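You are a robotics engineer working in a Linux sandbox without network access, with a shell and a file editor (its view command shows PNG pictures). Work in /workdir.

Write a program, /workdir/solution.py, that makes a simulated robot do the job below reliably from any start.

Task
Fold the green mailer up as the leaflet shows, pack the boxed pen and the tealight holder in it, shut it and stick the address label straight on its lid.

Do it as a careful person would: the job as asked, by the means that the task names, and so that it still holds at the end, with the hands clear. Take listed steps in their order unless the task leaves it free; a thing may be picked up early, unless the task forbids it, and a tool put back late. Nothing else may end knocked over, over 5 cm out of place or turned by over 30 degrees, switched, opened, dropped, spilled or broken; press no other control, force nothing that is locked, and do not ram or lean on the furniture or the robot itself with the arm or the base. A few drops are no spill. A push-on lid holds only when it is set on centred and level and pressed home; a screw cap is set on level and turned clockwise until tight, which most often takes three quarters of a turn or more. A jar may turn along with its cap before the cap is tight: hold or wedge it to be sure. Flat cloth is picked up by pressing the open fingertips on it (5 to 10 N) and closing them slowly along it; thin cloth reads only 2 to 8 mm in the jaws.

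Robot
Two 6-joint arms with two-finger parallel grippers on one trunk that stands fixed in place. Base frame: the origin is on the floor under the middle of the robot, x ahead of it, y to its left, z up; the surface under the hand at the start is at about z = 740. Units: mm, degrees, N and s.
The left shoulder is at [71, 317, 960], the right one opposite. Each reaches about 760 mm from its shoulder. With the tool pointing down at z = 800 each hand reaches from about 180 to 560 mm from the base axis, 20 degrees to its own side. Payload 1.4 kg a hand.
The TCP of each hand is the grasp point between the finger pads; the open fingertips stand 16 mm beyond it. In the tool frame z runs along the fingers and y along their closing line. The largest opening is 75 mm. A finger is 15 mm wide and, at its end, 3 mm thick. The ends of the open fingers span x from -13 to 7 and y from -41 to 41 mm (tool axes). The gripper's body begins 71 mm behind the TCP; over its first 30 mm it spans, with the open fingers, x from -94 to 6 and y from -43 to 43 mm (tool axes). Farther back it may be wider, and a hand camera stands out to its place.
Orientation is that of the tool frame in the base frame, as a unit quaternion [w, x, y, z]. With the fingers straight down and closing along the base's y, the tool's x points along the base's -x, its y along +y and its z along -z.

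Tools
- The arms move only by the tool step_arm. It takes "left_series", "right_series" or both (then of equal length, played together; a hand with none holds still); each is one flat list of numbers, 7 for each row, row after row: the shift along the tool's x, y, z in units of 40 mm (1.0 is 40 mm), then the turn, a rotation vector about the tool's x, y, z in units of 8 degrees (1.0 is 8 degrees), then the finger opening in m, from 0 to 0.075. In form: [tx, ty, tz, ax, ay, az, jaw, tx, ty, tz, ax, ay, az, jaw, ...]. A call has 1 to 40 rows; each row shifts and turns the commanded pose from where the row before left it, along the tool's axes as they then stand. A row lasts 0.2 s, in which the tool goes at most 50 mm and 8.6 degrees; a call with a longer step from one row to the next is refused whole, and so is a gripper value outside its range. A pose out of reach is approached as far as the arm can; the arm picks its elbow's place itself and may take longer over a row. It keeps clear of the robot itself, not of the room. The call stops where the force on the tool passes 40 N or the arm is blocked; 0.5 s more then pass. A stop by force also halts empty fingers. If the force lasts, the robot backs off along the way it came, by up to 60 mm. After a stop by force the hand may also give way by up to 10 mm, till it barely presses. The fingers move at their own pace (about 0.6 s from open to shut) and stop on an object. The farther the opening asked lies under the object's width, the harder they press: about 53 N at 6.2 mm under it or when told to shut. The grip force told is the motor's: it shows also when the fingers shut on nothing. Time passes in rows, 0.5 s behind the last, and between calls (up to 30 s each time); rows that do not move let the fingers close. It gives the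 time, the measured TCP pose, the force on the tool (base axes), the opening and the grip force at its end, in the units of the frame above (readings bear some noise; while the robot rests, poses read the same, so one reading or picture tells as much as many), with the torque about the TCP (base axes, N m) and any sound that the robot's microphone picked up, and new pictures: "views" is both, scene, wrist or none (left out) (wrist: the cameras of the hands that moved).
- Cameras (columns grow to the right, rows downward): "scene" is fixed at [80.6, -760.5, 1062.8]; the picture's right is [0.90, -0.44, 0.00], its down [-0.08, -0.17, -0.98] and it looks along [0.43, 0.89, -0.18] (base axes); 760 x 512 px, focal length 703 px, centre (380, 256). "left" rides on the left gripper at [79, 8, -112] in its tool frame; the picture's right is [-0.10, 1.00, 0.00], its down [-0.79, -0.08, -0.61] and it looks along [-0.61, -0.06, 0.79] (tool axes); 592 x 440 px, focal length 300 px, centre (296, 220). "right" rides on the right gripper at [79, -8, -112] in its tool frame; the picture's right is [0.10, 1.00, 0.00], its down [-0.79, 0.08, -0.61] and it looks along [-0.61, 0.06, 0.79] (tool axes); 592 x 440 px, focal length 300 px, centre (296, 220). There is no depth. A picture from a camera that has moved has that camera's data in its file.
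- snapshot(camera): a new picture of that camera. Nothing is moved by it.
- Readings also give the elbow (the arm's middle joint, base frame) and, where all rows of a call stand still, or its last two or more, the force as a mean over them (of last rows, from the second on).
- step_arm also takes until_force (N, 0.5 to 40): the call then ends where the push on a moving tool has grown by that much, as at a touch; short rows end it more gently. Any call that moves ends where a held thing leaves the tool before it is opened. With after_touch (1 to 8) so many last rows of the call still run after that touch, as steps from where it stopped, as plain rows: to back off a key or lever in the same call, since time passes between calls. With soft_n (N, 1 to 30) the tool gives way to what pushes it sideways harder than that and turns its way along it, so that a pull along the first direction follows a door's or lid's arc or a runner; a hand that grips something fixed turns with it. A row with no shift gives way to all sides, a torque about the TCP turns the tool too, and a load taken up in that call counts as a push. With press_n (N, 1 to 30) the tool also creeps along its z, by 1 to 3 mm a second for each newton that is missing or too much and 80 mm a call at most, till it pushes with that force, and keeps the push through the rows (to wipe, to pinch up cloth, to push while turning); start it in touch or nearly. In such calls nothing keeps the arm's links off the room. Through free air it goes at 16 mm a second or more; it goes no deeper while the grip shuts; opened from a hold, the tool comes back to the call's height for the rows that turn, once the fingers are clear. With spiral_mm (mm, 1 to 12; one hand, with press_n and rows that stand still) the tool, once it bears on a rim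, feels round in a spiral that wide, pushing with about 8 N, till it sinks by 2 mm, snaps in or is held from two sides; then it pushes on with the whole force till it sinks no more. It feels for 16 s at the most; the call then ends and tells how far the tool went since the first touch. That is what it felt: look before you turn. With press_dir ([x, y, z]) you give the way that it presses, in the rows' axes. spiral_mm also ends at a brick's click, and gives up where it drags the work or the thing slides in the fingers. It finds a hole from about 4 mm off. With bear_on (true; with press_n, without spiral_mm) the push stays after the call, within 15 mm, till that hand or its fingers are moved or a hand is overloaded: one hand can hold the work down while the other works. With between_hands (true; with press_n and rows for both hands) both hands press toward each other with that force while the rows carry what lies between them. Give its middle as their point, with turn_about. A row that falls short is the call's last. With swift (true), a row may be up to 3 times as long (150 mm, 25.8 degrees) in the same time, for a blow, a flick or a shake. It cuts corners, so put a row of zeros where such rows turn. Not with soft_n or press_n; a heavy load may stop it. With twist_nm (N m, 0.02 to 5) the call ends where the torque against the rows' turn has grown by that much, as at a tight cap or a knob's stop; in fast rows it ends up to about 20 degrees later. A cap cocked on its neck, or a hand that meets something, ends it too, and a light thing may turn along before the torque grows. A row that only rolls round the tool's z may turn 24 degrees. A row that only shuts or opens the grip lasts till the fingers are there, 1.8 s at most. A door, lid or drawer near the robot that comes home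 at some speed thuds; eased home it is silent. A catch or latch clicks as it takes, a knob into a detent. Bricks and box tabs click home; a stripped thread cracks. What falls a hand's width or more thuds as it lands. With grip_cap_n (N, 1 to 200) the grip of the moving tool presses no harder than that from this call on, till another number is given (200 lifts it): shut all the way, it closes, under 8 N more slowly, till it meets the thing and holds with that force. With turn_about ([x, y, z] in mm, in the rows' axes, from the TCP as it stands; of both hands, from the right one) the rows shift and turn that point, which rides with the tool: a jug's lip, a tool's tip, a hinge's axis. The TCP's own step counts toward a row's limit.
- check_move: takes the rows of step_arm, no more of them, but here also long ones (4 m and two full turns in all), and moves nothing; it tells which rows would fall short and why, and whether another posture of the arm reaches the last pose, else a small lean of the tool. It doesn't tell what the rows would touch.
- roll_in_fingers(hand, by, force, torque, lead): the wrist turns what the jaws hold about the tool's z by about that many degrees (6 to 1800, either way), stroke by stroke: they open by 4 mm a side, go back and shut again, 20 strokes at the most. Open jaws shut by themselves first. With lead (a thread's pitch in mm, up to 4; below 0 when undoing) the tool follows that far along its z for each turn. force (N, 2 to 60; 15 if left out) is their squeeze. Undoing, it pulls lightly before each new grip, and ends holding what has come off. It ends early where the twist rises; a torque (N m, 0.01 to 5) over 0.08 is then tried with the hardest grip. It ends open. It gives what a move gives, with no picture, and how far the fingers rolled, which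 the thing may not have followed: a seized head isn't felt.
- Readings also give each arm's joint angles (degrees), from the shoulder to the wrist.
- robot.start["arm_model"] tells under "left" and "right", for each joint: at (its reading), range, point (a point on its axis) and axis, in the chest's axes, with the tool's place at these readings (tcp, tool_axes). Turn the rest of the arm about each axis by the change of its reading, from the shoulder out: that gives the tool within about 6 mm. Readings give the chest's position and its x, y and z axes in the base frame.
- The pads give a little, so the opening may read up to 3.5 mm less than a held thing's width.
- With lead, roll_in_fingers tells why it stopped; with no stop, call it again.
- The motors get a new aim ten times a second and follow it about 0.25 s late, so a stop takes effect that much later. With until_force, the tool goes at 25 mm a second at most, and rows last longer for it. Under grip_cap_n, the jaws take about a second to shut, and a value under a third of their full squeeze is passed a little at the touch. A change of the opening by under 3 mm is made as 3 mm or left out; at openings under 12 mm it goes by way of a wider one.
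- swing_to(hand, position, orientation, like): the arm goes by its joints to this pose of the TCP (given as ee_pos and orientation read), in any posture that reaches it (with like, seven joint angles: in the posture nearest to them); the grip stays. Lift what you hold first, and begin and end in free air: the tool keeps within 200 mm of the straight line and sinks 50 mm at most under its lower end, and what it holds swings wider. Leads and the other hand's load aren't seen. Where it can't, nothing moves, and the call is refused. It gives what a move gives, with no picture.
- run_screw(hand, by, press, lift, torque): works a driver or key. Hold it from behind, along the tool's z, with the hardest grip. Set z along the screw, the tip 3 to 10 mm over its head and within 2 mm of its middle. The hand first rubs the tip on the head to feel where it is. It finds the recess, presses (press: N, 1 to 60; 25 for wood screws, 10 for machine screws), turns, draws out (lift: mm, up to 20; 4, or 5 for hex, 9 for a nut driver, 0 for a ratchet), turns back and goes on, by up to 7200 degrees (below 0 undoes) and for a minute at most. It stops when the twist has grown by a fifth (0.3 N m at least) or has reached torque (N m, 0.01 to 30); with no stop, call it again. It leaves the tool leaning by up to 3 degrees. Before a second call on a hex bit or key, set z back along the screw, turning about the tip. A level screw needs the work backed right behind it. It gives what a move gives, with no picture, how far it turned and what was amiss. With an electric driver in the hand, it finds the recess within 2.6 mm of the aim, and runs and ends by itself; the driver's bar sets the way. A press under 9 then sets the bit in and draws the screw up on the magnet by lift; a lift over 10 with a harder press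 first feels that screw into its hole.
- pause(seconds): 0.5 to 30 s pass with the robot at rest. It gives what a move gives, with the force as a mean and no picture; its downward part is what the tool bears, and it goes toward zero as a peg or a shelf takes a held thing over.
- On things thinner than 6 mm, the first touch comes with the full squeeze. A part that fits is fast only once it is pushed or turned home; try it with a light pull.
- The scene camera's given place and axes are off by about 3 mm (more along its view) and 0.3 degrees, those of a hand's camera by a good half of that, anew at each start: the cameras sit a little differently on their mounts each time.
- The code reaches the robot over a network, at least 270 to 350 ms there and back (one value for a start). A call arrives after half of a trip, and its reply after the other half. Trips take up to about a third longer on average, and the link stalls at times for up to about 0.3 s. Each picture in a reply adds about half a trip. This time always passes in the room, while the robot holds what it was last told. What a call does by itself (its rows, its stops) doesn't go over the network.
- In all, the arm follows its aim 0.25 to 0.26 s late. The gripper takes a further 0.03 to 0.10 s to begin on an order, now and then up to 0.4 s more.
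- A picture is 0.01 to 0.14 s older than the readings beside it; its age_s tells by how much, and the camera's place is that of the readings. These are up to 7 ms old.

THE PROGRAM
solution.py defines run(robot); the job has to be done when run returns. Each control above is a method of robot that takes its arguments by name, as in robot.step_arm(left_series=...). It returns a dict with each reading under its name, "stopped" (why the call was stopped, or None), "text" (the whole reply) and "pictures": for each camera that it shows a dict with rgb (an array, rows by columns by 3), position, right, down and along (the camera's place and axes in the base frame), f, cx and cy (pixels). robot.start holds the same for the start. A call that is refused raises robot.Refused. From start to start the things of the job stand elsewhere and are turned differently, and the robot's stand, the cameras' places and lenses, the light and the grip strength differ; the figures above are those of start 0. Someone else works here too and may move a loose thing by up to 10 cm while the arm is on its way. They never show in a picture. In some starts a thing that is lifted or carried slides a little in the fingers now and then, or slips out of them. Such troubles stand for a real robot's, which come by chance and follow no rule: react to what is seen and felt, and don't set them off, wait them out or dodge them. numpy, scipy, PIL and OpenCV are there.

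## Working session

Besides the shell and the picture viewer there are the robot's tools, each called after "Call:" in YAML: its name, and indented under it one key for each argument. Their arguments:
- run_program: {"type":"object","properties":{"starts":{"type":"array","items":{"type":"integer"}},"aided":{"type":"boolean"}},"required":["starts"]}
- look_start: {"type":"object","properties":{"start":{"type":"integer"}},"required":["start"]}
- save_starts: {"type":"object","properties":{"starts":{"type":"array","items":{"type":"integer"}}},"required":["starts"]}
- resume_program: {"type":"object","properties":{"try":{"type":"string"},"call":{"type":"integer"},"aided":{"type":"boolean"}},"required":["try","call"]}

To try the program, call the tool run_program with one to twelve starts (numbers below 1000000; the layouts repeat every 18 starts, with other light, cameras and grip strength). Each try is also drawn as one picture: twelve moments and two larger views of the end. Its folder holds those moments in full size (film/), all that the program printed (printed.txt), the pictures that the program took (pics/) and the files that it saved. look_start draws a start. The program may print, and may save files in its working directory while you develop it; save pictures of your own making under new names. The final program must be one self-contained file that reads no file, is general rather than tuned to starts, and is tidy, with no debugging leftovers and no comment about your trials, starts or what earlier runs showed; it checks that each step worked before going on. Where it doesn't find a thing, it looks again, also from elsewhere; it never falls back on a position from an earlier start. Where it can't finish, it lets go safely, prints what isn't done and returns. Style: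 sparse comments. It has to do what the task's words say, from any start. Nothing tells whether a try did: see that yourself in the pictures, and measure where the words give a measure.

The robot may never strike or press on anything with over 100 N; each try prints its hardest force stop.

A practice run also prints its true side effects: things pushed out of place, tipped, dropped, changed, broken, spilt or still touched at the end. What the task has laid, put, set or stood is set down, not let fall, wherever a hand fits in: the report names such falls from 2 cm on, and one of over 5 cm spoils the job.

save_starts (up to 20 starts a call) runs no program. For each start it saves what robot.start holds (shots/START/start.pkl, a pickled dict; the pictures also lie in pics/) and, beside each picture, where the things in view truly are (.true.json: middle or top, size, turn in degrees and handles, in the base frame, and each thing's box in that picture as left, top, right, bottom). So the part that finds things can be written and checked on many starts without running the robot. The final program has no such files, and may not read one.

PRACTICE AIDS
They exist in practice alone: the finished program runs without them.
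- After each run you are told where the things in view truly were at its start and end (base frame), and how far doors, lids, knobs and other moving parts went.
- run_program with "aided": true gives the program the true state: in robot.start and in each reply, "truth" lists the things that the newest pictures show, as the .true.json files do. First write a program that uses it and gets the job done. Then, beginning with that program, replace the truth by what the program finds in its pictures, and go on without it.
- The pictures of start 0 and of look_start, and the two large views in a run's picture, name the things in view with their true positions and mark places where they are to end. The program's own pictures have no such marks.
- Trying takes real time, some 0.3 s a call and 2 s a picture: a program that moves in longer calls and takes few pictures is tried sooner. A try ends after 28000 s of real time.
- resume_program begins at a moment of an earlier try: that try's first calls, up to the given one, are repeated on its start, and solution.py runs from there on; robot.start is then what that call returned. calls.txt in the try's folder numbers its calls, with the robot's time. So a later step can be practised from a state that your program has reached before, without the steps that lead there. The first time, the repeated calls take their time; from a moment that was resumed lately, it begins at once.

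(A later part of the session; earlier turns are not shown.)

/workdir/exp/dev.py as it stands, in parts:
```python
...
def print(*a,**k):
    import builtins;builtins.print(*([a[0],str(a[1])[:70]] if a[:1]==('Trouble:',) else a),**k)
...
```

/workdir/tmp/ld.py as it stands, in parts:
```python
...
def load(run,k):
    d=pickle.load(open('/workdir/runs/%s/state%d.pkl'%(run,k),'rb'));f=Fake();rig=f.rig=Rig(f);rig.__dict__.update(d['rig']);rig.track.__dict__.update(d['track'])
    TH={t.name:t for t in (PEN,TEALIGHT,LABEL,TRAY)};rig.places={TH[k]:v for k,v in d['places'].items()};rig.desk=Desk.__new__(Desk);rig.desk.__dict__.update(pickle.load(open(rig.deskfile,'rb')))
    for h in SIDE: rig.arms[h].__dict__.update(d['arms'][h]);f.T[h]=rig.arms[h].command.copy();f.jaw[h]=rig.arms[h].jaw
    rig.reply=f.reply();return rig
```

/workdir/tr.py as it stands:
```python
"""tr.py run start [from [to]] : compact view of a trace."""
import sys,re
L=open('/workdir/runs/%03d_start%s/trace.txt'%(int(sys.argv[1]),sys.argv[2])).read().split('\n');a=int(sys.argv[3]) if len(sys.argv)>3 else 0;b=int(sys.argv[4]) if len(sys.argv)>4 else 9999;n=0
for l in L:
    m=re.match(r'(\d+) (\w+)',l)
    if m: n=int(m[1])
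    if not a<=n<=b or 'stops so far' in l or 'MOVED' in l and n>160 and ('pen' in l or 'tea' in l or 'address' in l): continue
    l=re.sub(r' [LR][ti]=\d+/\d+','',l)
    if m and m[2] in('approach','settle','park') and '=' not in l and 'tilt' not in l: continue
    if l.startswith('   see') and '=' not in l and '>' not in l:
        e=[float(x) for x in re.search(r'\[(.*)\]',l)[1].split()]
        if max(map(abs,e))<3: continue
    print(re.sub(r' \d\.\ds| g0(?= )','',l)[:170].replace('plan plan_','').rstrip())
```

```bash
cd /workdir && python3 tr.py 99 10 186 232; python3 tr.py 99 17 189 215
```

```text
186 set_down:1998 L e 1,1,-1 F -2,0,-4 g68 dM -5,0,1
   see pack:2010 err [ 5.9  0.8 -0.5]
== pack the tealight holder done: call 186 t 577
   plan plan:1470 left 1.1 385,63,-86 way 0
   plan plan:1470 right 4.6 393,-33,-90 way 1
   see approach:1361 err [ 4.4  2.3 -0.2]
189 fold_wings:2107 R e 0,-1,-1 F 1,-3,-1 g30 dM -4,-2,0
190 fold_wings:2108 R e 2,-1,-4 F 1,-9,0 g2 dM -4,-2,0 lid=-1
191 hem:2084 L e 1,2,0 F -3,7,-1 dM -4,-2,0
   see hem:2085 err [ 4.1  1.1 -0.3]
192 hem:2086 L e 1,1,-1 F -1,2,-1 dM -4,-1,0
193 hem:2088 L e 0,1,-1 F 0,-2,1 g47 dM -13,-4,2 Lw=52
194 hem:2088 L e 4,0,0 F -1,1,2 g40 dM -5,-1,0 Lw=148
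195 hem:2088 L e 2,-1,0 F -1,2,0 g8 dM -5,-2,1 Lw=172
196 fold_wings:2113 R e -1,-3,-1 F 0,0,-2 g28 dM -4,-3,2
   see fold_wings:2115 err [ 3.8  2.1 -0.7] R>1,-5,0
197 hem:2084 R e 1,-1,-1 F -1,-3,-1 dM -4,-2,1
   see hem:2085 err [ 3.7  2.4 -0.4]
198 hem:2086 R e 1,-1,-1 F 2,9,0 dM -4,-2,0
199 hem:2088 R e 2,1,-3 F 2,3,0 g47 dM -7,-2,-1 Rw=58
200 hem:2088 R e -1,-1,-1 F 1,6,0 g40 dM -3,-3,0 Rw=146
201 hem:2088 R e 1,-1,-1 F 1,4,-2 g8 dM -5,-2,0 Rw=172
202 fold_wings:2118 R e 1,-1,-1 F -1,-2,-1 g29 dM -4,-3,0 Rw=91
   see fold_wings:2119 err [4.2 1.7 0. ]
203 tuck_in:2125 L e 2,-2,-1 F 0,1,8 g7 dM 0,-3,3 back=91 lid=46
   see tuck_in:2126 err [ 2.7  2.3 -0.3] R>1,-9,0
205 tuck_in:2129 R e 0,-1,-1 F -3,7,2 g75 dM -3,-2,0
206 tuck_in:2133 R e 0,-1,-7 F 1,0,8 g75 L e 1,-7,-8 F 1,-1,3 g8 dM -3,-1,0 lid=53 tuck=23
207 tuck_in:2133 R e 6,2,-11 F 0,-8,4 g75 L e 3,-13,-10 F -1,5,2 g8 dM -3,-1,0 tuck=94
208 tuck_in:2133 R e 10,3,-2 F -1,-5,2 g52 L e 4,-14,-9 F 1,6,5 g8 dM -1,-2,2 tuck=121
209 tuck_in:2133 R e 3,-5,0 F 0,1,2 g41 L e 2,-5,-5 F 0,-1,4 g8 dM -1,-1,2 lid=51 tuck=112
210 tuck_in:2134 L e 1,2,0 F 4,0,-4 g28 dM 10,4,1 Lw=103 tuck=103
211 tuck_in:2138 R e 0,-6,-7 F -2,2,1 g41 dM 10,4,1 front=90 lid=70 tuck=92
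212 tuck_in:2138 R e 3,-8,-9 F 1,0,4 g41 dM 11,4,1 lid=80 tuck=82
213 tuck_in:2140 R e 3,3,-8 F 3,-7,1 g71 dM 12,5,1 tuck=63
214 tuck_in:2140 R e 3,2,0 F -1,-1,18 g74 dM 10,3,0 lid=87 tuck=41
215 tuck_in:2141 R e 1,1,-1 F 2,-1,-2 g75 dM 9,3,0 lid=55 tuck=49
   see tuck_in:2142 err [ 3.2  1.4 -0.7] lid=95/55 tuck=88/49 L>2,-14,0 R>3,-13,0
218 approach:1360 R e 0,-3,0 F 2,-2,1 dM 5,6,0 lid=79 tuck=54
   see approach:1361 err [ 3.6  1.2 -1.1] lid=95/79 tuck=88/54 R>7,-9,0
219 close_lid:2154 R e -2,-4,0 F 1,-1,12 dM -3,0,0 lid=86 tuck=47
220 close_lid:2155 R e -1,-5,-2 F 2,-3,23 dM -2,0,0 tuck=35
221 close_lid:2156 R e 0,1,0 F -3,2,0 dM -3,0,0 lid=56 tuck=49
   see close_lid:2157 err [ 4.4  0.1 -0.2] lid=95/56 tuck=87/49
== shut the lid done: call 222 t 680
223 take_label:2242 R e 0,-1,0 F 1,2,0 g36 dM -2,-10,4 lid=54 lab(376,-254,75 y-27 t0)
224 take_label:2249 R e -2,-1,0 F 1,0,1 g36 dM -2,-10,4  lab(376,-254,75 y-27 t0)
228 take_label:2251 R e 4,0,1 F 3,-1,-1 g36 dM -2,-10,4  lab(376,-254,75 y-27 t0)
229 take_label:2257 R e 1,0,1 F 1,0,0 dM -2,-10,4  lab(374,-251,75 y-34 t0)
230 take_label:2242 R e 0,-1,0 F 0,0,1 g36 dM -2,-10,4  lab(374,-251,75 y-34 t0)
231 take_label:2249 R e -1,-1,0 F -2,-1,2 g36 dM -2,-10,4  lab(374,-251,75 y-34 t0)
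189 set_down:1992 L e -2,-3,-1 F 1,1,2 g55 dM -3,2,-1
190 set_down:1996 L e 0,-1,0 F -2,-1,0 g68 dM -3,2,-1
191 set_down:1998 L e -1,1,1 F -4,-3,-2 g68 dM -3,2,-1
   see pack:2010 err [ 3.6 -1.4  0.7]
== pack the tealight holder done: call 191 t 588
   plan plan:1470 left 1.7 414,47,-87 way 0
   plan plan:1470 right 6.5 420,26,-85 way 1
194 fold_wings:2107 R e 1,0,2 F 0,-2,1 g30 dM 8,9,10 lid=-2
195 fold_wings:2108 R e 1,-1,-1 F 1,-3,0 dM 8,9,10
TROUBLE @195 the right hand has not got the lid close_lid:2148 tuck_in:2124 fold_wings:2109 check_hold:1177
196 let_go:1049 R e 0,-2,-2 F -1,-2,-1 g25 dM 8,9,10
198 review:1372 L e -1,0,-1 F -1,0,1 dM 8,9,10
199 review:1372 L e 0,1,0 F 1,-3,1 dM 8,9,10
200 review:1372 L e 1,1,1 F 1,1,1 dM 8,9,10
202 review:1372 R e 0,0,1 F 1,-1,-1 dM 8,9,10
203 review:1372 R e 0,0,-1 F -1,1,0 dM 8,9,10
204 review:1372 R e -1,0,1 F -4,4,0 dM 8,9,10
   see review:1376 err [ 4.1 -1.   0.3]
   see review:1376 err [ 4.4 -1.2  0.3]
   plan plan:1470 left 4.8 414,47,-88 way 1
   plan plan:1470 right 6.7 420,26,-85 way 1
   see approach:1361 err [ 4.1 -1.4  0.2]
208 take_hold:1445 R e 1,0,-1 F 0,-1,2 g35 dM -4,1,0
209 take_hold:1446 R e 1,0,-1 F 1,0,0 g9 dM -4,1,0
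   see take_hold:1447 err [ 3.8 -1.7  0.3]
210 carry:1459 R e -1,0,-1 F -1,4,4 g9 dM -16,-6,-10
   see carry:1461 err [ 3.6 -0.6  0.1]
211 arrange:1482 R e 0,0,-1 F 1,0,1 g35 dM -4,1,0
212 arrange:1483 R e 0,0,-1 F 0,2,-1 g35 dM -4,1,0
   see arrange:1484 err [ 3.6 -2.7  0.1]
   see approach:1361 err [ 3.6 -1.1  0.1]
214 fold_wings:2107 R e 1,3,2 F 0,6,1 g30 dM 7,16,13
215 fold_wings:2108 R e 1,0,-1 F -1,2,-2 dM 7,16,13
TROUBLE @215 the right hand has not got the lid close_lid:2148 tuck_in:2124 fold_wings:2109 check_hold:1177
```

```bash
cd /workdir && for s in 0 1 13 15; do grep -A14 -m1 "tuck_in:2125" runs/099_start$s/trace.txt | cut -c1-130; echo; done
```

```text
217 tuck_in:2125 L e 2,0,-2 F 0,1,8 g7 dM 2,-4,4 back=91 lid=46
   see tuck_in:2126 0.4s err [ 1.6  1.4 -0.4] R>0,-11,0
218 approach:1360 R e -2,-1,-2 F 3,-4,-3 g75 dM -2,-1,0 
   see approach:1361 0.2s err [ 1.4  2.  -0.4] Rw=97/93
219 tuck_in:2129 R e -1,0,-1 F -3,5,2 g75 dM -1,-2,0 
220 tuck_in:2133 R e 0,-4,-13 F -1,0,6 g75 L e 1,-4,-7 F 0,0,0 g7 dM -1,-1,-1 lid=51 tuck=42
221 tuck_in:2133 R e 3,3,-13 F 0,-7,3 g75 L e 2,-9,-9 F -1,5,2 g7 dM -1,-2,0 tuck=98
222 tuck_in:2133 R e 6,11,1 F -5,2,1 g52 L e 4,-10,-7 F 0,7,7 g7 dM -1,-3,2 lid=49 tuck=133
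223 tuck_in:2133 R e 0,-4,1 F 0,1,1 g41 L e 1,-3,-4 F 0,0,4 g7 dM -1,-2,1 tuck=117
224 tuck_in:2134 L e 2,2,1 F 2,0,-2 g29 dM 7,2,0 Lw=103 lid=48 tuck=113
225 tuck_in:2138 R e -1,-1,-5 F -2,1,5 g41 dM 8,2,0 lid=65 tuck=108
226 tuck_in:2138 R e -1,-1,-2 F 0,-1,6 g41 dM 8,3,0 lid=72
227 tuck_in:2140 R e 1,7,-6 F 3,-6,2 g70 dM 6,1,-1 lid=77 tuck=99
228 tuck_in:2140 R e 2,6,-4 F -1,0,16 g75 dM 4,0,-1 lid=91 tuck=88
229 tuck_in:2141 R e 1,1,1 F 1,0,-2 g75 dM 4,0,-1 

213 tuck_in:2125 L e 3,-6,0 F -1,0,9 g7 dM 5,-4,3 back=91 lid=46
   see tuck_in:2126 0.8s err [-3.7 -0.4  0.7] L>-4,2,0 R>-2,-10,0
214 approach:1360 R e -1,-2,0 F -3,3,1 g75 dM 4,0,-1 
   see approach:1361 0.5s err [-5.4 -0.8 -0. ]
215 tuck_in:2129 R e 0,0,-1 F -3,7,2 g75 dM 5,1,0 
216 tuck_in:2133 R e 0,-5,-14 F -1,1,6 g75 L e 1,-9,-5 F -2,-1,4 g7 dM 6,2,0 lid=51 tuck=43
217 tuck_in:2133 R e 6,2,-13 F -4,-1,4 g75 L e 3,-16,-7 F 0,4,5 g7 dM 6,1,1 tuck=97
218 tuck_in:2133 R e 10,6,-1 F -3,-2,1 g52 L e 5,-15,-6 F 1,6,6 g7 dM 8,-1,3 tuck=124
219 tuck_in:2133 R e 3,-4,1 F 0,2,2 g42 L e 3,-6,-4 F 2,-2,4 g7 dM 9,0,2 tuck=113
220 tuck_in:2134 L e 0,3,0 F 0,2,0 g28 dM 17,4,1 Lw=103 tuck=105
221 tuck_in:2138 R e 0,2,7 F 0,-1,10 g42 dM 18,5,1 lid=57
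222 tuck_in:2138 R e -2,2,2 F 1,-1,5 g41 dM 21,7,1 lid=71 tuck=103
223 tuck_in:2140 R e 2,4,-7 F 2,-3,1 g70 dM 18,5,0 lid=80 tuck=98
224 tuck_in:2140 R e 4,3,-5 F -1,0,17 g73 dM 15,2,0 lid=91 tuck=88
225 tuck_in:2141 R e 1,1,-1 F 2,-2,-1 g73 dM 15,2,0 

297 tuck_in:2125 L e 1,-1,-2 F 1,4,1 g7 dM 1,-1,4 back=91 lid=46
   see tuck_in:2126 0.4s err [ 2.  -3.1 -0.5] Rt=80/86 Lt=76/80 Ri=99/93 R>0,-12,0
298 approach:1360 R e -3,0,3 F -1,1,0 g75 dM -2,3,1 
   see approach:1361 0.1s err [ 2.9 -0.6 -0.4] Rt=80/86 Lt=76/80 Ri=99/93
299 tuck_in:2129 R e -1,0,1 F -4,5,2 g75 dM -3,1,0 
300 tuck_in:2133 R e 1,-7,-13 F 0,1,9 g75 L e 0,-4,-7 F 1,0,2 g7 dM -3,1,-1 lid=52 tuck=40
301 tuck_in:2133 R e 4,-1,-13 F 0,-4,4 g75 L e 3,-8,-8 F 1,3,0 g7 dM -3,0,0 tuck=92
302 tuck_in:2133 R e 7,6,-3 F 3,-7,-1 g52 L e 5,-11,-7 F -1,8,6 g7 dM -3,-1,1 tuck=127
303 tuck_in:2133 R e 3,-4,-1 F 1,-1,2 g42 L e 1,-4,-5 F 1,1,4 g7 dM -3,-1,1 lid=50 tuck=118
304 tuck_in:2134 L e 0,1,-1 F 1,-1,-2 g28 dM 6,1,0 Lw=103 tuck=111
305 tuck_in:2138 R e 1,-2,-2 F -1,2,2 g42 dM 6,1,0 lid=64 tuck=109
306 tuck_in:2138 R e 1,-1,0 F 2,-3,9 g41 dM 6,1,0 lid=72
307 tuck_in:2140 R e 1,5,-3 F 1,-2,2 g70 dM 3,1,0 front=89 lid=76 tuck=100
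308 tuck_in:2140 R e 3,2,-3 F 1,-1,18 g75 dM 0,0,0 lid=91 tuck=88
309 tuck_in:2141 R e 0,1,1 F 0,-1,0 g75 dM 0,0,0 

221 tuck_in:2125 L e 2,-1,0 F 1,0,2 g7 dM -1,1,2 back=91 lid=46
   see tuck_in:2126 0.4s err [ 3.6 -1.5  0.5] Lt=76/80 R>2,-10,0
222 approach:1360 R e 1,0,0 F -1,2,0 g75 dM -4,2,0 
   see approach:1361 0.2s err [ 3.4 -1.1  0.4] Lt=75/80
223 tuck_in:2129 R e 1,1,0 F 2,-3,-1 g75 dM -3,1,0 
224 tuck_in:2133 R e 2,-4,-14 F -1,3,6 g75 L e 1,-5,-6 F -1,0,2 g7 dM -3,2,0 lid=51 tuck=44
225 tuck_in:2133 R e 6,4,-13 F 2,-9,4 g75 L e 3,-12,-7 F 1,5,2 g7 dM -4,2,1 tuck=99
226 tuck_in:2133 R e 10,7,-1 F 2,-9,0 g52 L e 4,-11,-6 F 0,9,2 g7 dM -2,1,3 tuck=125
227 tuck_in:2133 R e 4,-3,1 F 0,2,2 g42 L e 2,-4,-4 F 2,-2,5 g7 dM -1,2,3 lid=49 tuck=114
228 tuck_in:2134 L e 0,1,0 F 2,0,-2 g29 dM 6,6,1 Lw=103 tuck=109
229 tuck_in:2138 R e 1,-3,-5 F -3,6,1 g42 dM 7,6,1 lid=66 tuck=104
230 tuck_in:2138 R e 1,-2,0 F 1,-1,6 g41 dM 8,7,1 lid=72
231 tuck_in:2140 R e 4,3,-8 F 4,-5,2 g70 dM 6,5,0 lid=80 tuck=98
232 tuck_in:2140 R e 4,2,-5 F 1,1,17 g75 dM 4,4,0 lid=91 tuck=88
233 tuck_in:2141 R e 2,1,-1 F 3,-5,-2 g75 dM 4,4,0 
```

```bash
cd /workdir && rm -f /tmp/m.png; grep -n "see" runs/099_start5/trace.txt | tail -12 | head -5; python3 - <<'E'
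import pickle
f=open('runs/099_start5/sees.pkl','rb')
while True:
    try: e=pickle.load(f)
    except EOFError: break
    if e['n']>230: print(e['n'],e['where'],list(e['reply']['pictures']))
E
python3 sees.py -p 99_5:238,245
```

```text
274:   see hem:2085 0.8s err [-0.5 -1.2  0.3] Rw=-19/-8 Rt=80/84 Ri=99/94 L>0,-4,1 R>0,-6,0
280:   see fold_wings:2115 0.3s err [ 0.4 -1.4 -0.5] Rt=80/84 Ri=99/94 R>-1,-6,0
282:   see hem:2085 0.6s err [-0.5 -0.5  0.4] Rw=-9/-14 Rt=80/84 Ri=99/94
288:   see fold_wings:2119 0.4s err [-0.  -2.1  0.1] Rt=80/84 Ri=99/94 R>-2,-5,0
290:   see tuck_in:2126 0.4s err [-5.  -0.3  0.1] Rt=80/84 Ri=99/94 R>1,-8,0
238 tuck_in:2142 ['scene', 'right', 'left']
240 approach:1361 ['scene', 'right']
241 approach:1361 ['scene', 'right']
245 close_lid:2157 ['scene', 'right', 'left']
252 approach:1361 ['scene', 'left']
273 approach:1361 ['scene', 'left']
99_5 238 tuck_in [-17.  -6.  -0.] -> [-4. -1.  0.] lid=91/55 tuck=85/48 srl 0.69 
99_5 245 close_lid [-4. -2.  0.] -> [-4. -0.  0.] lid=91/56 tuck=85/48 srl 0.56 
bad 2 of 2, 1.09s each
```

View /tmp/m.png

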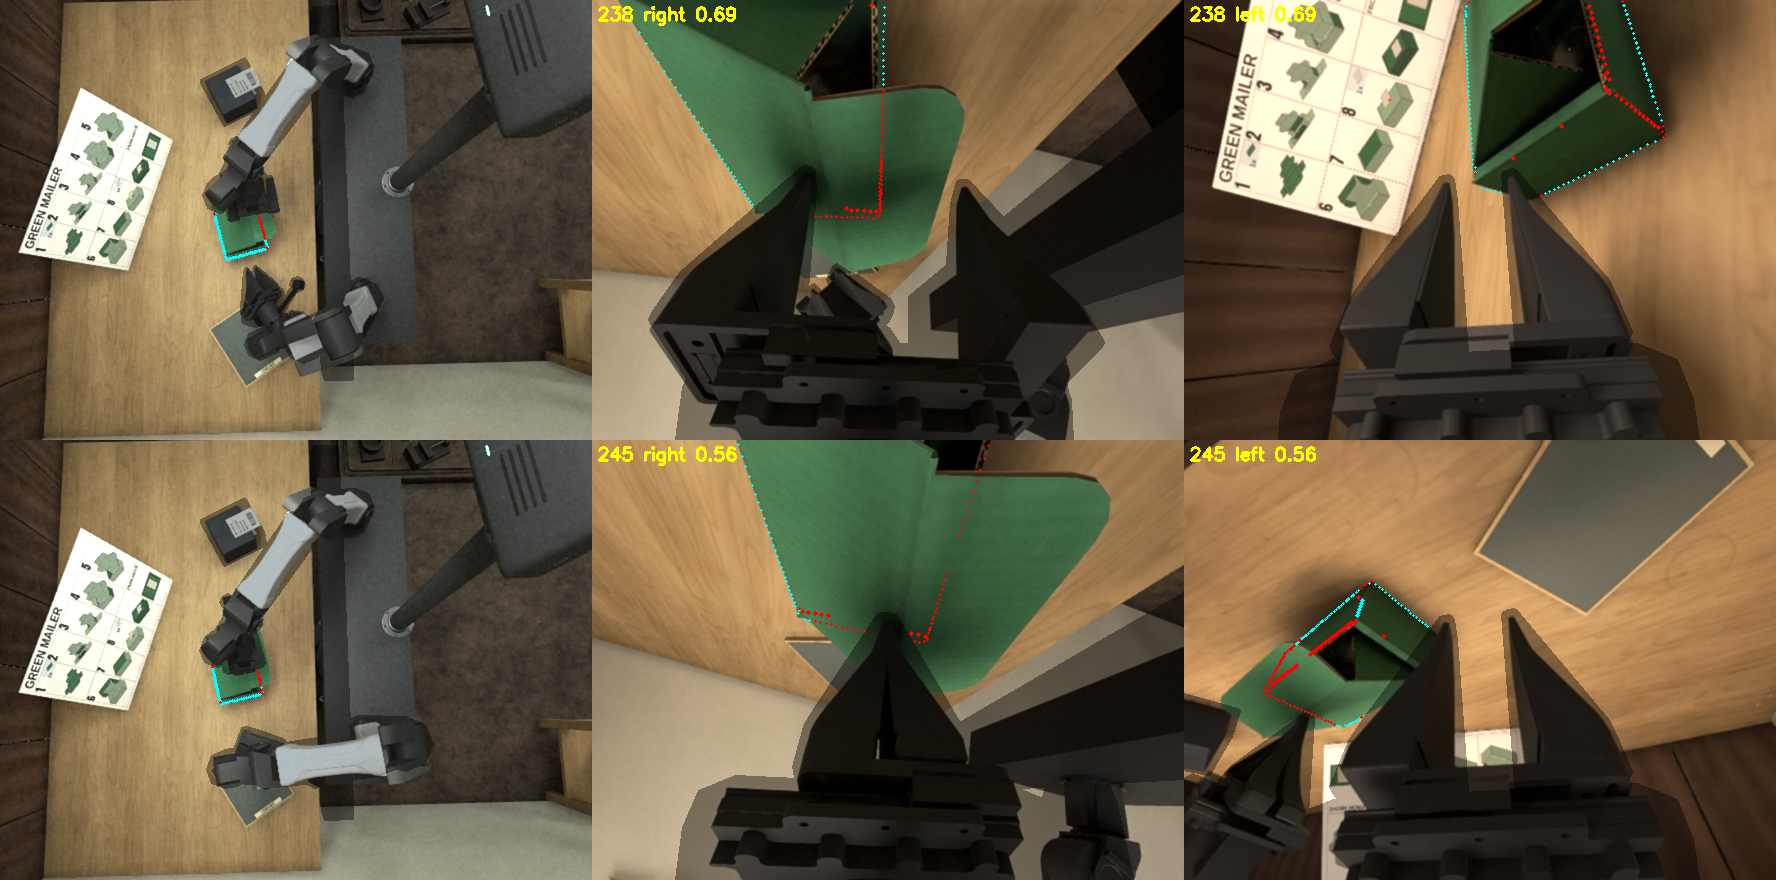

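```bash
cd /workdir && grep -n "Rw=\|Lw=\|lid=\|back=" runs/099_start17/trace.txt | cut -c1-140 | tail -22; python3 - <<'E'
import pickle
f=open('runs/099_start17/sees.pkl','rb')
while True:
    try: e=pickle.load(f)
    except EOFError: break
    if 190<e['n']<216: print(e['n'],e['where'],list(e['reply']['pictures']),e['track']['x'][57:].round(), {k:v for k,v in e['ang'].items() if k in('back','lid','right_wing','left_wing')})
E
rm -f /tmp/m.png; python3 sees.py -p 99_17:193,213
```

```text
41:50 turn_wall:1626 R e 0,-14,-4 F 0,2,4 g2 dM 11,-3,-13 tilt 3 Rfe=1 Ro=2 back=56 Rbe=32
42:51 turn_wall:1626 R e 3,-12,-5 F 0,1,4 g2 dM -24,9,5 tilt 1 Ro=1 back=88 Rbe=11
43:52 turn_wall:1626 R e -9,-15,-6 F 7,2,13 g2 dM 6,25,-3 Lbe=-11 back=144 Rbe=-38 Rw=-47 lid=3
44:53 raise_back:1638 R e 2,-1,-3 F 1,-2,2 g2 dM -11,4,4 tilt 1 Lbe=-3 back=74 Rbe=-11 Rw=-22
52:55 let_go:1049 R e 0,0,-1 F -1,0,-2 g30 dM 0,0,0 back=69 lid=1
78:70 turn_wall:1626 L e -3,7,-3 F -1,0,3 g2 dM -11,-18,19 Lfe=18 front=55 back=66
85:77 let_go:1049 L e 1,2,0 F 1,-3,1 g35 dM 0,0,2 Lfe=-6 Rfe=-4 front=138 back=64
111:95 take_hold:1446 R e -1,1,4 F 1,0,1 g2 dM -2,1,-1 Rbe=-1 lid=0
113:96 first_side:1833 R e 2,1,3 F 1,2,8 g2 dM 0,1,-1 tilt 2 back=83
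131:108 roll_side:1784 R e 0,1,5 F -1,-3,2 g2 dM -2,2,-1 tilt 6 Rt=3 back=79
133:110 roll_side:1786 R e 2,2,3 F 4,5,9 g2 dM 1,1,-1 tilt 2 Lo=3 Lt=3 Li=3 Rt=1 back=81
138:114 roll_side:1796 R e 2,0,4 F 2,2,10 g2 dM -1,1,-1 tilt 2 back=89
188:151 latch:1810 R e -12,6,4 F 1,-3,20 g9 dM 11,13,-1 Rt=75 back=87
191:153 latch:1811 R e -2,6,5 F -1,1,0 g16 dM 11,11,0 back=89
248:194 fold_wings:2107 R e 1,0,2 F 0,-2,1 g30 dM 8,9,10 lid=-2
191 pack:2010 ['scene', 'left'] [ 90.  89.   0.   1.  90.  90.  90.  80.  99. -23.  89.  90.  89.  78.
  99.   1.] {'back': 89.4, 'left_wing': 0.0, 'right_wing': -22.8, 'lid': -0.1}
193 approach:1361 ['scene', 'right'] [ 90.  89.   0.   1.  90.  90.  90.  80.  99. -22.  89.  90.  89.  78.
  99.   1.] {'back': 89.4, 'left_wing': 0.0, 'right_wing': -22.8, 'lid': -0.1}
206 review:1376 ['scene'] [ 90.  89.  -0.   1.  90.  90.  90.  80.  99. -22.  89.  90.  89.  77.
  99.   0.] {'back': 89.4, 'left_wing': 0.0, 'right_wing': -23.0, 'lid': -1.4}
206 review:1376 ['scene'] [ 90.  89.  -1.   1.  90.  90.  90.  80.  99. -23.  89.  90.  89.  77.
  99.   0.] {'back': 89.4, 'left_wing': 0.0, 'right_wing': -23.0, 'lid': -1.4}
207 approach:1361 ['scene', 'right'] [ 90.  89.  -1.   1.  90.  90.  90.  80.  99. -23.  90.  90.  89.  76.
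  98.   0.] {'back': 89.4, 'left_wing': 0.0, 'right_wing': -23.0, 'lid': -1.4}
209 take_hold:1447 ['scene', 'right'] [ 90.  89.  -1.   1.  90.  90.  90.  80.  99. -23.  90.  90.  89.  76.
  98.   0.] {'back': 89.4, 'left_wing': 0.0, 'right_wing': -23.0, 'lid': -1.4}
210 carry:1461 ['scene', 'right'] [ 90.  89.  -1.   1.  90.  90.  90.  80.  99. -23.  90.  90.  89.  76.
  98.   0.] {'back': 89.4, 'left_wing': 0.0, 'right_wing': -23.0, 'lid': -1.4}
212 arrange:1484 ['scene', 'right'] [ 90.  89.  -1.   1.  90.  90.  90.  80.  99. -23.  90.  90.  89.  76.
  98.  -0.] {'back': 89.4, 'left_wing': 0.0, 'right_wing': -23.0, 'lid': -1.4}
213 approach:1361 ['scene', 'right'] [ 90.  89.  -1.   1.  90.  90.  90.  80.  99. -23.  90.  90.  89.  76.
  98.   0.] {'back': 89.4, 'left_wing': 0.0, 'right_wing': -23.0, 'lid': -1.4}
99_17 193 approach [ 4. -1.  1.] -> [3. 1. 1.] sr 0.89 
99_17 213 approach [ 4. -3.  0.] -> [ 4. -1.  0.] sr 0.91 
bad 0 of 2, 0.21s each
```

```bash
cd /workdir && python3 tr.py 99 8 112 175 | cut -c1-170; python3 tr.py 99 8 218 240 | cut -c1-170
```

```text
112 let_go:1049 L e -2,0,0 F -2,-3,-2 g30 dM -1,1,0
== fold the first side wall done: call 112 t 391
115 take_hold:1445 L e 0,-1,0 F 1,0,1 g35 dM 0,1,0
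116 take_hold:1446 L e 0,-1,-1 F 0,-1,1 g9 dM -1,0,0
   plan second_side:1854 right 8.4 486,-60,-95 way 0
117 carry:1459 L e 0,-2,-1 F -1,-2,0 g9 dM 62,-23,6
118 second_side:1855 L e 1,-3,-4 F -1,-1,14 g9 dM -2,0,1
120 push_ears:1773 R e -1,0,-1 F 1,0,1 dM -1,1,1
121 push_ears:1774 R e -1,12,12 F 2,-7,3 dM -1,1,0 Rbe=171 Rw=-2
122 push_ears:1775 R e 0,0,0 F -2,-3,-2 dM -1,1,0 Rbe=88
  ! 124 stopped in row 6 (right hand): the force on the tool passed its limit at 52 N (the readings are from after the stop); the commande FL [0.9, -0.5, -0.5] FR [1.5, -
124 push_ears:1773 R e 0,0,0 F 1,2,2 dM 1,-2,0 tilt 1
TROUBLE @124 stopped in row 6 (right hand): the force on the tool passed  second_side:1857 push_ears:1773 move:1163 play:1015
125 let_go:1049 L e -1,-4,-5 F 1,2,-2 g34 dM 0,-2,1
126 let_go:1049 R e -2,0,-1 F -2,-2,-2 g25 dM 0,-2,1
129 review:1372 L e 0,1,-2 F -2,-3,-1 dM 0,-2,1
130 review:1372 L e -1,-1,-1 F 3,2,1 dM 0,-2,1
131 review:1372 L e -1,1,0 F -1,-3,-1 dM 0,-2,1
133 review:1372 R e -1,-4,-1 F 1,-1,-2 dM 0,-2,1
134 review:1372 R e 0,1,1 F 0,0,0 dM 0,-2,1
135 review:1372 R e 2,0,0 F 7,-3,-1 dM 0,-2,1
139 take_hold:1445 L e -1,-1,0 F 1,1,1 g35 dM -2,0,1
140 take_hold:1446 L e -1,-2,-2 F 0,1,0 g9 dM -2,2,0
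   plan second_side:1854 right 6.8 486,-62,-96 way 0
141 second_side:1855 L e -1,-2,-4 F 3,2,11 g9 dM -2,1,0
  ! 143 stopped in row 6 (right hand): the force on the tool passed its limit at 47 N (the readings are from after the stop); the commande FL [-0.1, -0.3, -0.2] FR [-0.7,
143 push_ears:1773 R e 0,0,0 F 0,-1,4 g10 dM 0,-2,0 tilt 1
TROUBLE @143 stopped in row 6 (right hand): the force on the tool passed  second_side:1857 push_ears:1773 move:1163 play:1015
144 let_go:1049 L e -2,-3,-4 F 1,2,-1 g33 dM 0,-2,0
145 let_go:1049 R e 0,0,-2 F -3,1,-3 g25 dM 0,-2,0
148 review:1372 L e 1,0,-2 F -2,-4,-2 dM 0,-2,0
149 review:1372 L e -1,-2,0 F 1,1,0 dM 0,-2,0
150 review:1372 L e -1,0,1 F 1,-1,1 dM 0,-2,0
152 review:1372 R e -1,-1,1 F 1,-3,-1 dM 0,-2,0
153 review:1372 R e 0,1,-1 F 0,2,1 dM 0,-2,0
154 review:1372 R e 0,0,-1 F -1,0,1 dM 0,-2,0
158 take_hold:1445 L e 0,-1,0 F 0,0,2 g35 dM -2,0,0
159 take_hold:1446 L e 0,-2,-2 F 1,2,1 g9 dM -2,1,0
   plan second_side:1854 right 7.1 488,-63,-96 way 0
160 second_side:1855 L e 0,-3,-4 F 0,-1,10 g9 dM -2,1,0
162 push_ears:1773 R e 0,0,-2 F 1,1,4 dM -2,0,0
163 push_ears:1774 R e -6,-11,-5 F 1,-1,1 dM -2,0,0 Rfe=172
164 push_ears:1775 R e 1,1,0 F 1,4,-1 dM -2,0,0 Rfe=91
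166 roll_side:1784 L e -3,-3,-5 F 1,-1,-1 g9 dM -6,4,0 tilt 5
167 roll_side:1785 R e 6,3,-3 F 4,2,-1 g8 dM -3,7,1 tilt 4
168 roll_side:1786 L e -4,-5,-5 F -4,-5,14 g9 dM -2,7,0 Ro=7 Ri=3 Rt=4
   see roll_side:1788 err [ 0.6 -1.1  0.2] L>5,3,0 R>6,1,0
169 roll_side:1790 R e 4,5,1 F 4,6,-2 g20 dM -1,1,0 Ro=24 Ri=12 Rt=12
170 roll_side:1790 R e -3,1,1 F 2,7,-2 g42 dM -1,1,0 Ro=63 Ri=6 Rt=7
171 roll_side:1790 R e 0,-2,-2 F 3,-2,2 g72 dM -1,1,0 Ro=90 Ri=13 Rt=30 Rbe=90
172 roll_side:1796 L e -2,-1,-4 F 2,2,11 g9 dM -1,1,0
173 roll_side:1790 R e -10,-12,-12 F 3,-4,3 g66 dM -1,1,0 tilt 1 Ri=10 Rt=97
174 roll_side:1790 R e -2,-7,-6 F 0,2,0 g39 dM 0,1,1 Ri=46 Rt=98
175 let_go:1049 L e -1,-2,0 F -2,0,-1 g30 dM -1,1,1
218 set_down:1996 L e 0,-1,0 F -1,-1,0 g68 dM -3,0,0
219 set_down:1998 L e 0,0,0 F -1,-2,-2 g68 dM -3,0,0
   see pack:2010 err [3.1 0.3 0. ]
== pack the tealight holder done: call 219 t 745
   plan plan:1470 left 1.2 384,64,-85 way 0
   plan plan:1470 right 4.5 387,-33,-90 way 1
222 fold_wings:2107 R e 1,0,1 F 2,-2,0 g30 dM -2,-1,0
223 fold_wings:2108 R e 2,2,1 F 1,-5,0 g2 dM 2,-1,1
224 hem:2084 L e -1,-1,1 F -1,1,0 dM 2,-1,0
225 hem:2086 L e 0,1,0 F -1,1,0 dM -1,0,0
226 hem:2088 L e 0,1,0 F -4,3,-2 g47 dM -6,0,2 Lw=56 lid=-1
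227 hem:2088 L e 1,-1,1 F -2,-1,-1 g40 dM -3,0,1 Lw=146
228 hem:2088 L e 0,0,0 F -1,2,0 g7 dM -2,0,1 Lw=172
229 fold_wings:2113 R e 1,1,0 F -1,-1,0 g28 dM -1,-1,2
   see fold_wings:2115 err [ 1.7  0.3 -0. ] R>1,-6,0
230 hem:2084 R e 0,0,1 F -1,-4,-1 dM -2,-1,0
231 hem:2086 R e 1,0,0 F 0,3,0 dM -2,-1,1
232 hem:2088 R e 3,2,-2 F 2,3,0 g47 dM -5,-1,-1 Rw=57
233 hem:2088 R e 0,-1,-1 F 3,-6,0 g40 dM -1,-1,0 Rw=145
234 hem:2088 R e 0,-1,0 F 2,3,-3 g7 dM -3,-1,0 Rw=172
235 fold_wings:2118 R e 1,0,0 F 0,-3,0 g29 dM -2,-2,1 Rw=92
236 tuck_in:2125 L e 2,-3,1 F -2,1,9 g7 dM 0,-2,3 tilt 1 lid=45
   see tuck_in:2126 err [ 1.5 -0.1 -0.4] R>-1,-8,0
238 tuck_in:2129 R e 1,1,0 F -1,4,1 g75 dM -1,-1,1
239 tuck_in:2133 R e 1,-5,-16 F 3,-3,5 g74 L e 1,-7,-5 F 0,-1,3 g7 dM -1,0,0 lid=52 tuck=46
240 tuck_in:2133 R e 6,3,-13 F 2,-8,3 g75 L e 3,-12,-6 F -1,5,4 g7 dM -2,-1,1 tuck=98
```

```bash
cd /workdir && cat src/65_sides.py; python3 tr.py 99 8 244 262 | cut -c1-190;  grep -m3 "! 124\|! 143" runs/099_start8/trace.txt
```

```text
# ---------------------------------------------------------------- the side walls

# Angle of the outer wall, of the inner wall to it, lean of the tool outward and to the front, jaw, push outward and upward.
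ROLL = [(0, 0, 36, 22, 8, 0, 0), (15, 8, 36, 24, 12, -.7, 1), (30, 15, 38, 28, 20, -1, 1), (45, 18, 40, 32, 30, -1.5, .5),
        (60, 22, 38, 36, 42, -2, 0), (75, 32, 33, 39, 58, -2, -.7), (86, 52, 28, 42, 72, -2.3, -2), (90, 78, 22, 42, 72, -3, -3.5),
        (90, 100, 18, 42, 66, -3.5, -5.5), (90, 120, 13, 42, 52, -3, -5.5), (90, 140, 8, 42, 39, -2, -4.5)]
# Angle of an ear, lean of the tool outward and to the back.
EAR_LEANS = {'back': [(-80, 5, 25), (-10, 36, 0), (90, 36, -10), (160, 36, -22)],
             'front': [(-80, 5, -30), (-10, 36, -12), (90, 36, -3), (160, 36, 16)]}
OUTER_FACE = 99.6
LATCHED = {'outer': 89.7, 'top': 80, 'inner': 99, 'front_ear': 89.5, 'back_ear': 89.5}


def latched(*sides):
    return {'front': 88.5, 'back': 88.5, **{f'{side}_{name}': a for side in sides for name, a in LATCHED.items()}}


OPEN_BOX = latched('left', 'right')


def is_latched(rig, side):
    return rig.track.fixed[FOLDS.index(side + '_inner')]


def expect_wall(hand, *angles):
    for name, angle in zip(('outer', 'top', 'inner'), angles):
        hand.rig.track.expect(f'{hand.side}_{name}', angle, 5)


def ear_way(wall, standing, rest):
    """A closed finger sweeps an ear round its upright crease: hover, way in, the stroke, way out."""
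    ear, s = f'right_{wall}_ear', WALLS[wall]

    def at(a, gap=4.0, force=0.0, away=0.0):
        F = folded(ear, **{wall: standing, ear: a})
        point = apply(F, (EAR_U + 42 + 25 * away, s * (HALF_V + 19), -gap)) + UP * 60 * away
        return touch(point, stance(-170, *ramp(a, EAR_LEANS[wall]))), 0, F[:3, 2] * force

    stroke = [at(a, 4, 0.088 * np.clip(a - rest, 0, 0.4 * (a - min(rest, 0)) + 9))
              for a in (rest, *range(-75, 151, 15), 158) if a == rest or a > rest + 8]
    return at(rest, 20, 0, 1), at(rest, 20), stroke, [at(120), at(95), at(70), (shifted(at(60, 12)[0], (35, 0, 60)), 0, FREE)]


def nudge_way():
    """A closed finger pushes the front wall upright again."""
    def at(a, up=0.0, force=0.0):
        F = folded('front', front=a)
        return touch(apply(F, (70, -HALF_V - 56, -4)) + up * UP, stance(-170, 36, -16)), 0, F[:3, 2] * force

    return [at(66, 35), at(68), at(80), at(90, 0, 1.5), at(98, 0, 3), at(98, 0, 3), at(86), at(72), at(70, 35)]


def rolling(k, out=0.0, up=0.0):
    """The leading finger lies on the inner wall and rolls it over; the other one comes to back the outer wall."""
    outer, inner, lean, front, jaw, *push = ROLL[k]
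    point = vec(HALF_U + out, 20, CARD / 2 + up)
    for length, a in ((69.1, outer), (6.6, outer + inner / 2), (48, outer + inner), (-2.8, outer + inner + 90)):
        point += length * vec(cosd(a), 0, sind(a))
    return touch(point, ry(lean) @ stance(-90, 0, -front), 0, jaw / 2 + 1.5), jaw, (push[0], 0, push[1])


def clamping(gap, lean, jaw, up=0.0, deep=52.0):
    """The fingers astride the double wall, leaning inward so that only their tips press on it."""
    point = vec(OUTER_FACE, 20, 70) + deep * vec(sind(lean), 0, -cosd(lean)) - gap / 2 * vec(cosd(lean), 0, sind(lean))
    return touch(point, ry(-lean) @ stance(-90, 0, -42)), jaw, up * UP


def astride(down=0.0, jaw=0.0):
    return touch((95, -26, 45), stance(-90, 0, -32)), jaw, -down * UP


def side_hold(hand):
    return [raised(astride(), 45, 35), astride(0, 35), astride()]


def tilted(stop):
    return pose(UP * 15, ry(6)) @ stop[0], 0, FREE


def side_scenes(held, to_the_end, **folds):
    scenes = []
    for wall in WALLS:
        hover, _, stroke, _ = ear_way(wall, 86, -10)
        scenes.append(Scene([hover, stroke[0], stroke[6], stroke[-1]], [held], **folds))
    return scenes + [Scene([rolling(0, 34, 25), rolling(0, 0, 18), rolling(3)], [tilted(held), held], **folds),
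                     Scene([rolling(6), rolling(10)], [held], **folds),
                     Scene([clamping(12, 7, 12, -32), raised(clamping(9, 0, 9), 68, 30)], [held] * to_the_end, **folds)]


def push_ears(hand):
    rig = hand.rig
    for wall in WALLS:
        ear = f'{hand.side}_{wall}_ear'
        for tries in range(4):
            if rig.track.angle(ear) > 66:
                break
            if tries == 3:
                raise Failed('an ear does not stay in')
            approach(hand, ear_way(wall, rig.track.angle(wall), rig.track.angle(ear))[0])
            _, way_in, stroke, way_out = ear_way(wall, rig.track.angle(wall), rig.track.angle(ear))
            hand.move([way_in])
            hand.move(stroke)
            hand.move(way_out, 16, views='both')
            see(rig, {ear: 84, wall: 84}, 3, span=20 - min(rig.track.angle(ear), 0))


def roll_side(hand, held, loose, upright):
    """The helper tilts the mailer so that a finger gets under the flap; held, loose and upright are its stops."""
    rig, helper = hand.rig, hand.other
    approach(hand, rolling(0, 34, 25))
    rig.holder = None
    helper.move([loose, tilted(loose)])
    hand.move([rolling(0, 34, 18), rolling(0, 0, 18)], 10)
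    helper.move([loose, held], views='both')
    rig.holder = helper.side
    see(rig, {f'{hand.side}_outer': 5}, 4)
    for rows in ((1, 2), (3, 4), (5, 6), (7, 8), (9, 10)):
        hand.move([rolling(k) for k in rows])
        if rig.miss(hand.side) > 36:
            hand.move([rolling(k, 10) for k in range(rows[0] - 1, 2, -1)] + [rolling(3, 45, 25)])
            expect_wall(hand, 45, 25, 5)
            raise Failed(f'the {hand.side} wall does not roll over')
        if rows[-1] == 6:
            helper.move([upright])
    expect_wall(hand, 89, 78, 100)


def latch(hand):
    """Squeezes the foot of the double wall and presses on its top till the tabs drop into their slots."""
    rig = hand.rig
    rig.holder, clicks = None, rig.clicks
    for jaw, squeeze in ((0, 17), (12, 200), (0, 23), (0, 14)):
        with contextlib.suppress(Failed):
            hand.move([clamping(34, 3, 34, 0, 46), clamping(24, 7, 24, 2), clamping(16, 7, 16, 3)], 5)
            hand.move([clamping(14, 7, jaw, 3)] * 4, grip_cap_n=squeeze)
            for lean, down in ((7, 20), (5, 29), (2, 32)):
                if rig.clicks == clicks:
                    hand.move([clamping(12, lean, jaw, -down)] * 2)
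        hand.move([clamping(12, 2, jaw, -8), clamping(12, 0, jaw), clamping(12, 0, 16)], views='both', grip_cap_n=200)
        if rig.clicks > clicks:
            rig.track.fix(latched(hand.side))
            see(rig, slid=3)
            return
        see(rig, slid=3)
    expect_wall(hand, 45, 50, 52)
    raise Failed(f'the tabs of the {hand.side} wall did not click home')


def first_side(rig):
    if is_latched(rig, 'left') or is_latched(rig, 'right'):
        return
    folds, lying_folds = {'front': 86, 'back': 85}, {'front': 86, 'back': 64}
    scenes = side_scenes(by_wall(85, 10), True, **folds) + [
        Scene((), back_hold(Hand(rig, 'left')), **lying_folds), Scene(nudge_way()[:5:2], [by_wall(85)], **folds),
        Scene([astride(), raised(astride(), 45, 35)], **latched('right'))]
    begun = [side for side in SIDE if max(rig.track.angle(f'{side}_{wall}_ear') for wall in WALLS) > 40]
    side = arrange(rig, [(side, scenes) for side in begun or SIDE], lying_folds, [front_hold, back_hold])
    hand, helper = Hand(rig, side), Hand(rig, OTHER[side])
    rig.park(side)
    take_hold(helper, back_hold)
    helper.move([by_wall(85, 10)] * 2, 8, views='both')
    rig.holder = helper.side
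    see(rig, {'back': 84, f'{helper.side}_back_ear': 0}, 5)
    push_ears(hand)
    hand.travel(nudge_way()[0])
    hand.move(nudge_way()[1:], 8)
    rig.track.expect('front', 87, 3)
    roll_side(hand, by_wall(82, 12), by_wall(80), by_wall(90, 12))
    latch(hand)
    rig.let_go(helper.side, 35, 55)
    rig.let_go(side, 30, up=68)


def second_side(rig):
    if is_latched(rig, 'left') and is_latched(rig, 'right'):
        return
    helper = Hand(rig, 'left' if is_latched(rig, 'left') else 'right')
    hand, folds = helper.other, latched('left')
    rig.park(hand.side)
    take_hold(helper, side_hold, 4)
    way = on_the_way([astride(10), raised(astride(), 45, 30)], True, **folds)
    carry(helper, best_place(rig, hand.side, side_scenes(astride(12), False, **folds) + way)[1])
    helper.move([astride(10)])
    rig.holder = helper.side
    push_ears(hand)
    roll_side(hand, astride(12), astride(), astride(12))
    rig.let_go(helper.side, 30, up=45)
    rig.park(helper.side)
    latch(hand)
    rig.let_go(hand.side, 30, up=68)
244 tuck_in:2138 R e 1,-2,-5 F -3,3,2 g42 dM 10,3,1 lid=66 tuck=105
245 tuck_in:2138 R e 1,0,0 F 4,-4,7 g42 dM 11,5,1 lid=71
246 tuck_in:2140 R e 3,5,-7 F 5,-7,2 g70 dM 9,3,0 lid=79 tuck=98
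247 tuck_in:2140 R e 4,5,-3 F 0,0,16 g75 dM 7,2,0 lid=91 tuck=88
248 tuck_in:2141 R e 2,3,0 F -3,5,0 g75 dM 7,2,0
   see tuck_in:2142 err [ 2.9  0.5 -0.2] lid=85/91 L>1,-11,0 R>2,-10,0
   see approach:1361 err [ 2.   0.6 -0.2] lid=85/91
  ! 252 stopped in row 7 (right hand): the force on the tool passed its limit at 40 N (the readings are from after the stop); the commande FL [0.0, -0.2, -0.1] FR [1.3, -
252 close_lid:2154 R e 0,0,0 F 0,1,1 dM -2,-1,0
TROUBLE @252 stopped in row 7 (right hand): the force on the tool passed  close_lid:2154 move:1163 play:1015
253 let_go:1049 R e 0,-3,-5 F 0,0,-1 g25 dM -2,-1,0
255 review:1372 L e 0,-3,1 F -1,-2,-1 dM -3,-1,0
256 review:1372 L e 0,2,-1 F 1,1,0 dM -3,-1,0
257 review:1372 L e -1,2,-1 F 2,4,0 dM -3,-1,0
259 review:1372 R e -4,-1,0 F 3,-6,-3 dM -3,-1,0
260 review:1372 R e 1,1,2 F -1,3,0 dM -3,-1,0
261 review:1372 R e 1,0,-1 F 3,-2,-1 dM -3,-1,0
   see review:1376 err [ 2.   0.5 -0.3] Lw=96/103 lid=123/91
   see review:1376 err [ 1.7  0.5 -0.3] Lw=96/103 lid=130/91
  ! 124 stopped in row 6 (right hand): the force on the tool passed its limit at 52 N (the readings are from after the stop); the commande FL [0.9, -0.5, -0.5] FR [1.5, -0.8, 2.0]
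  ! 143 stopped in row 6 (right hand): the force on the tool passed its limit at 47 N (the readings are from after the stop); the commande FL [-0.1, -0.3, -0.2] FR [-0.7, 0.2, 3.7]
```

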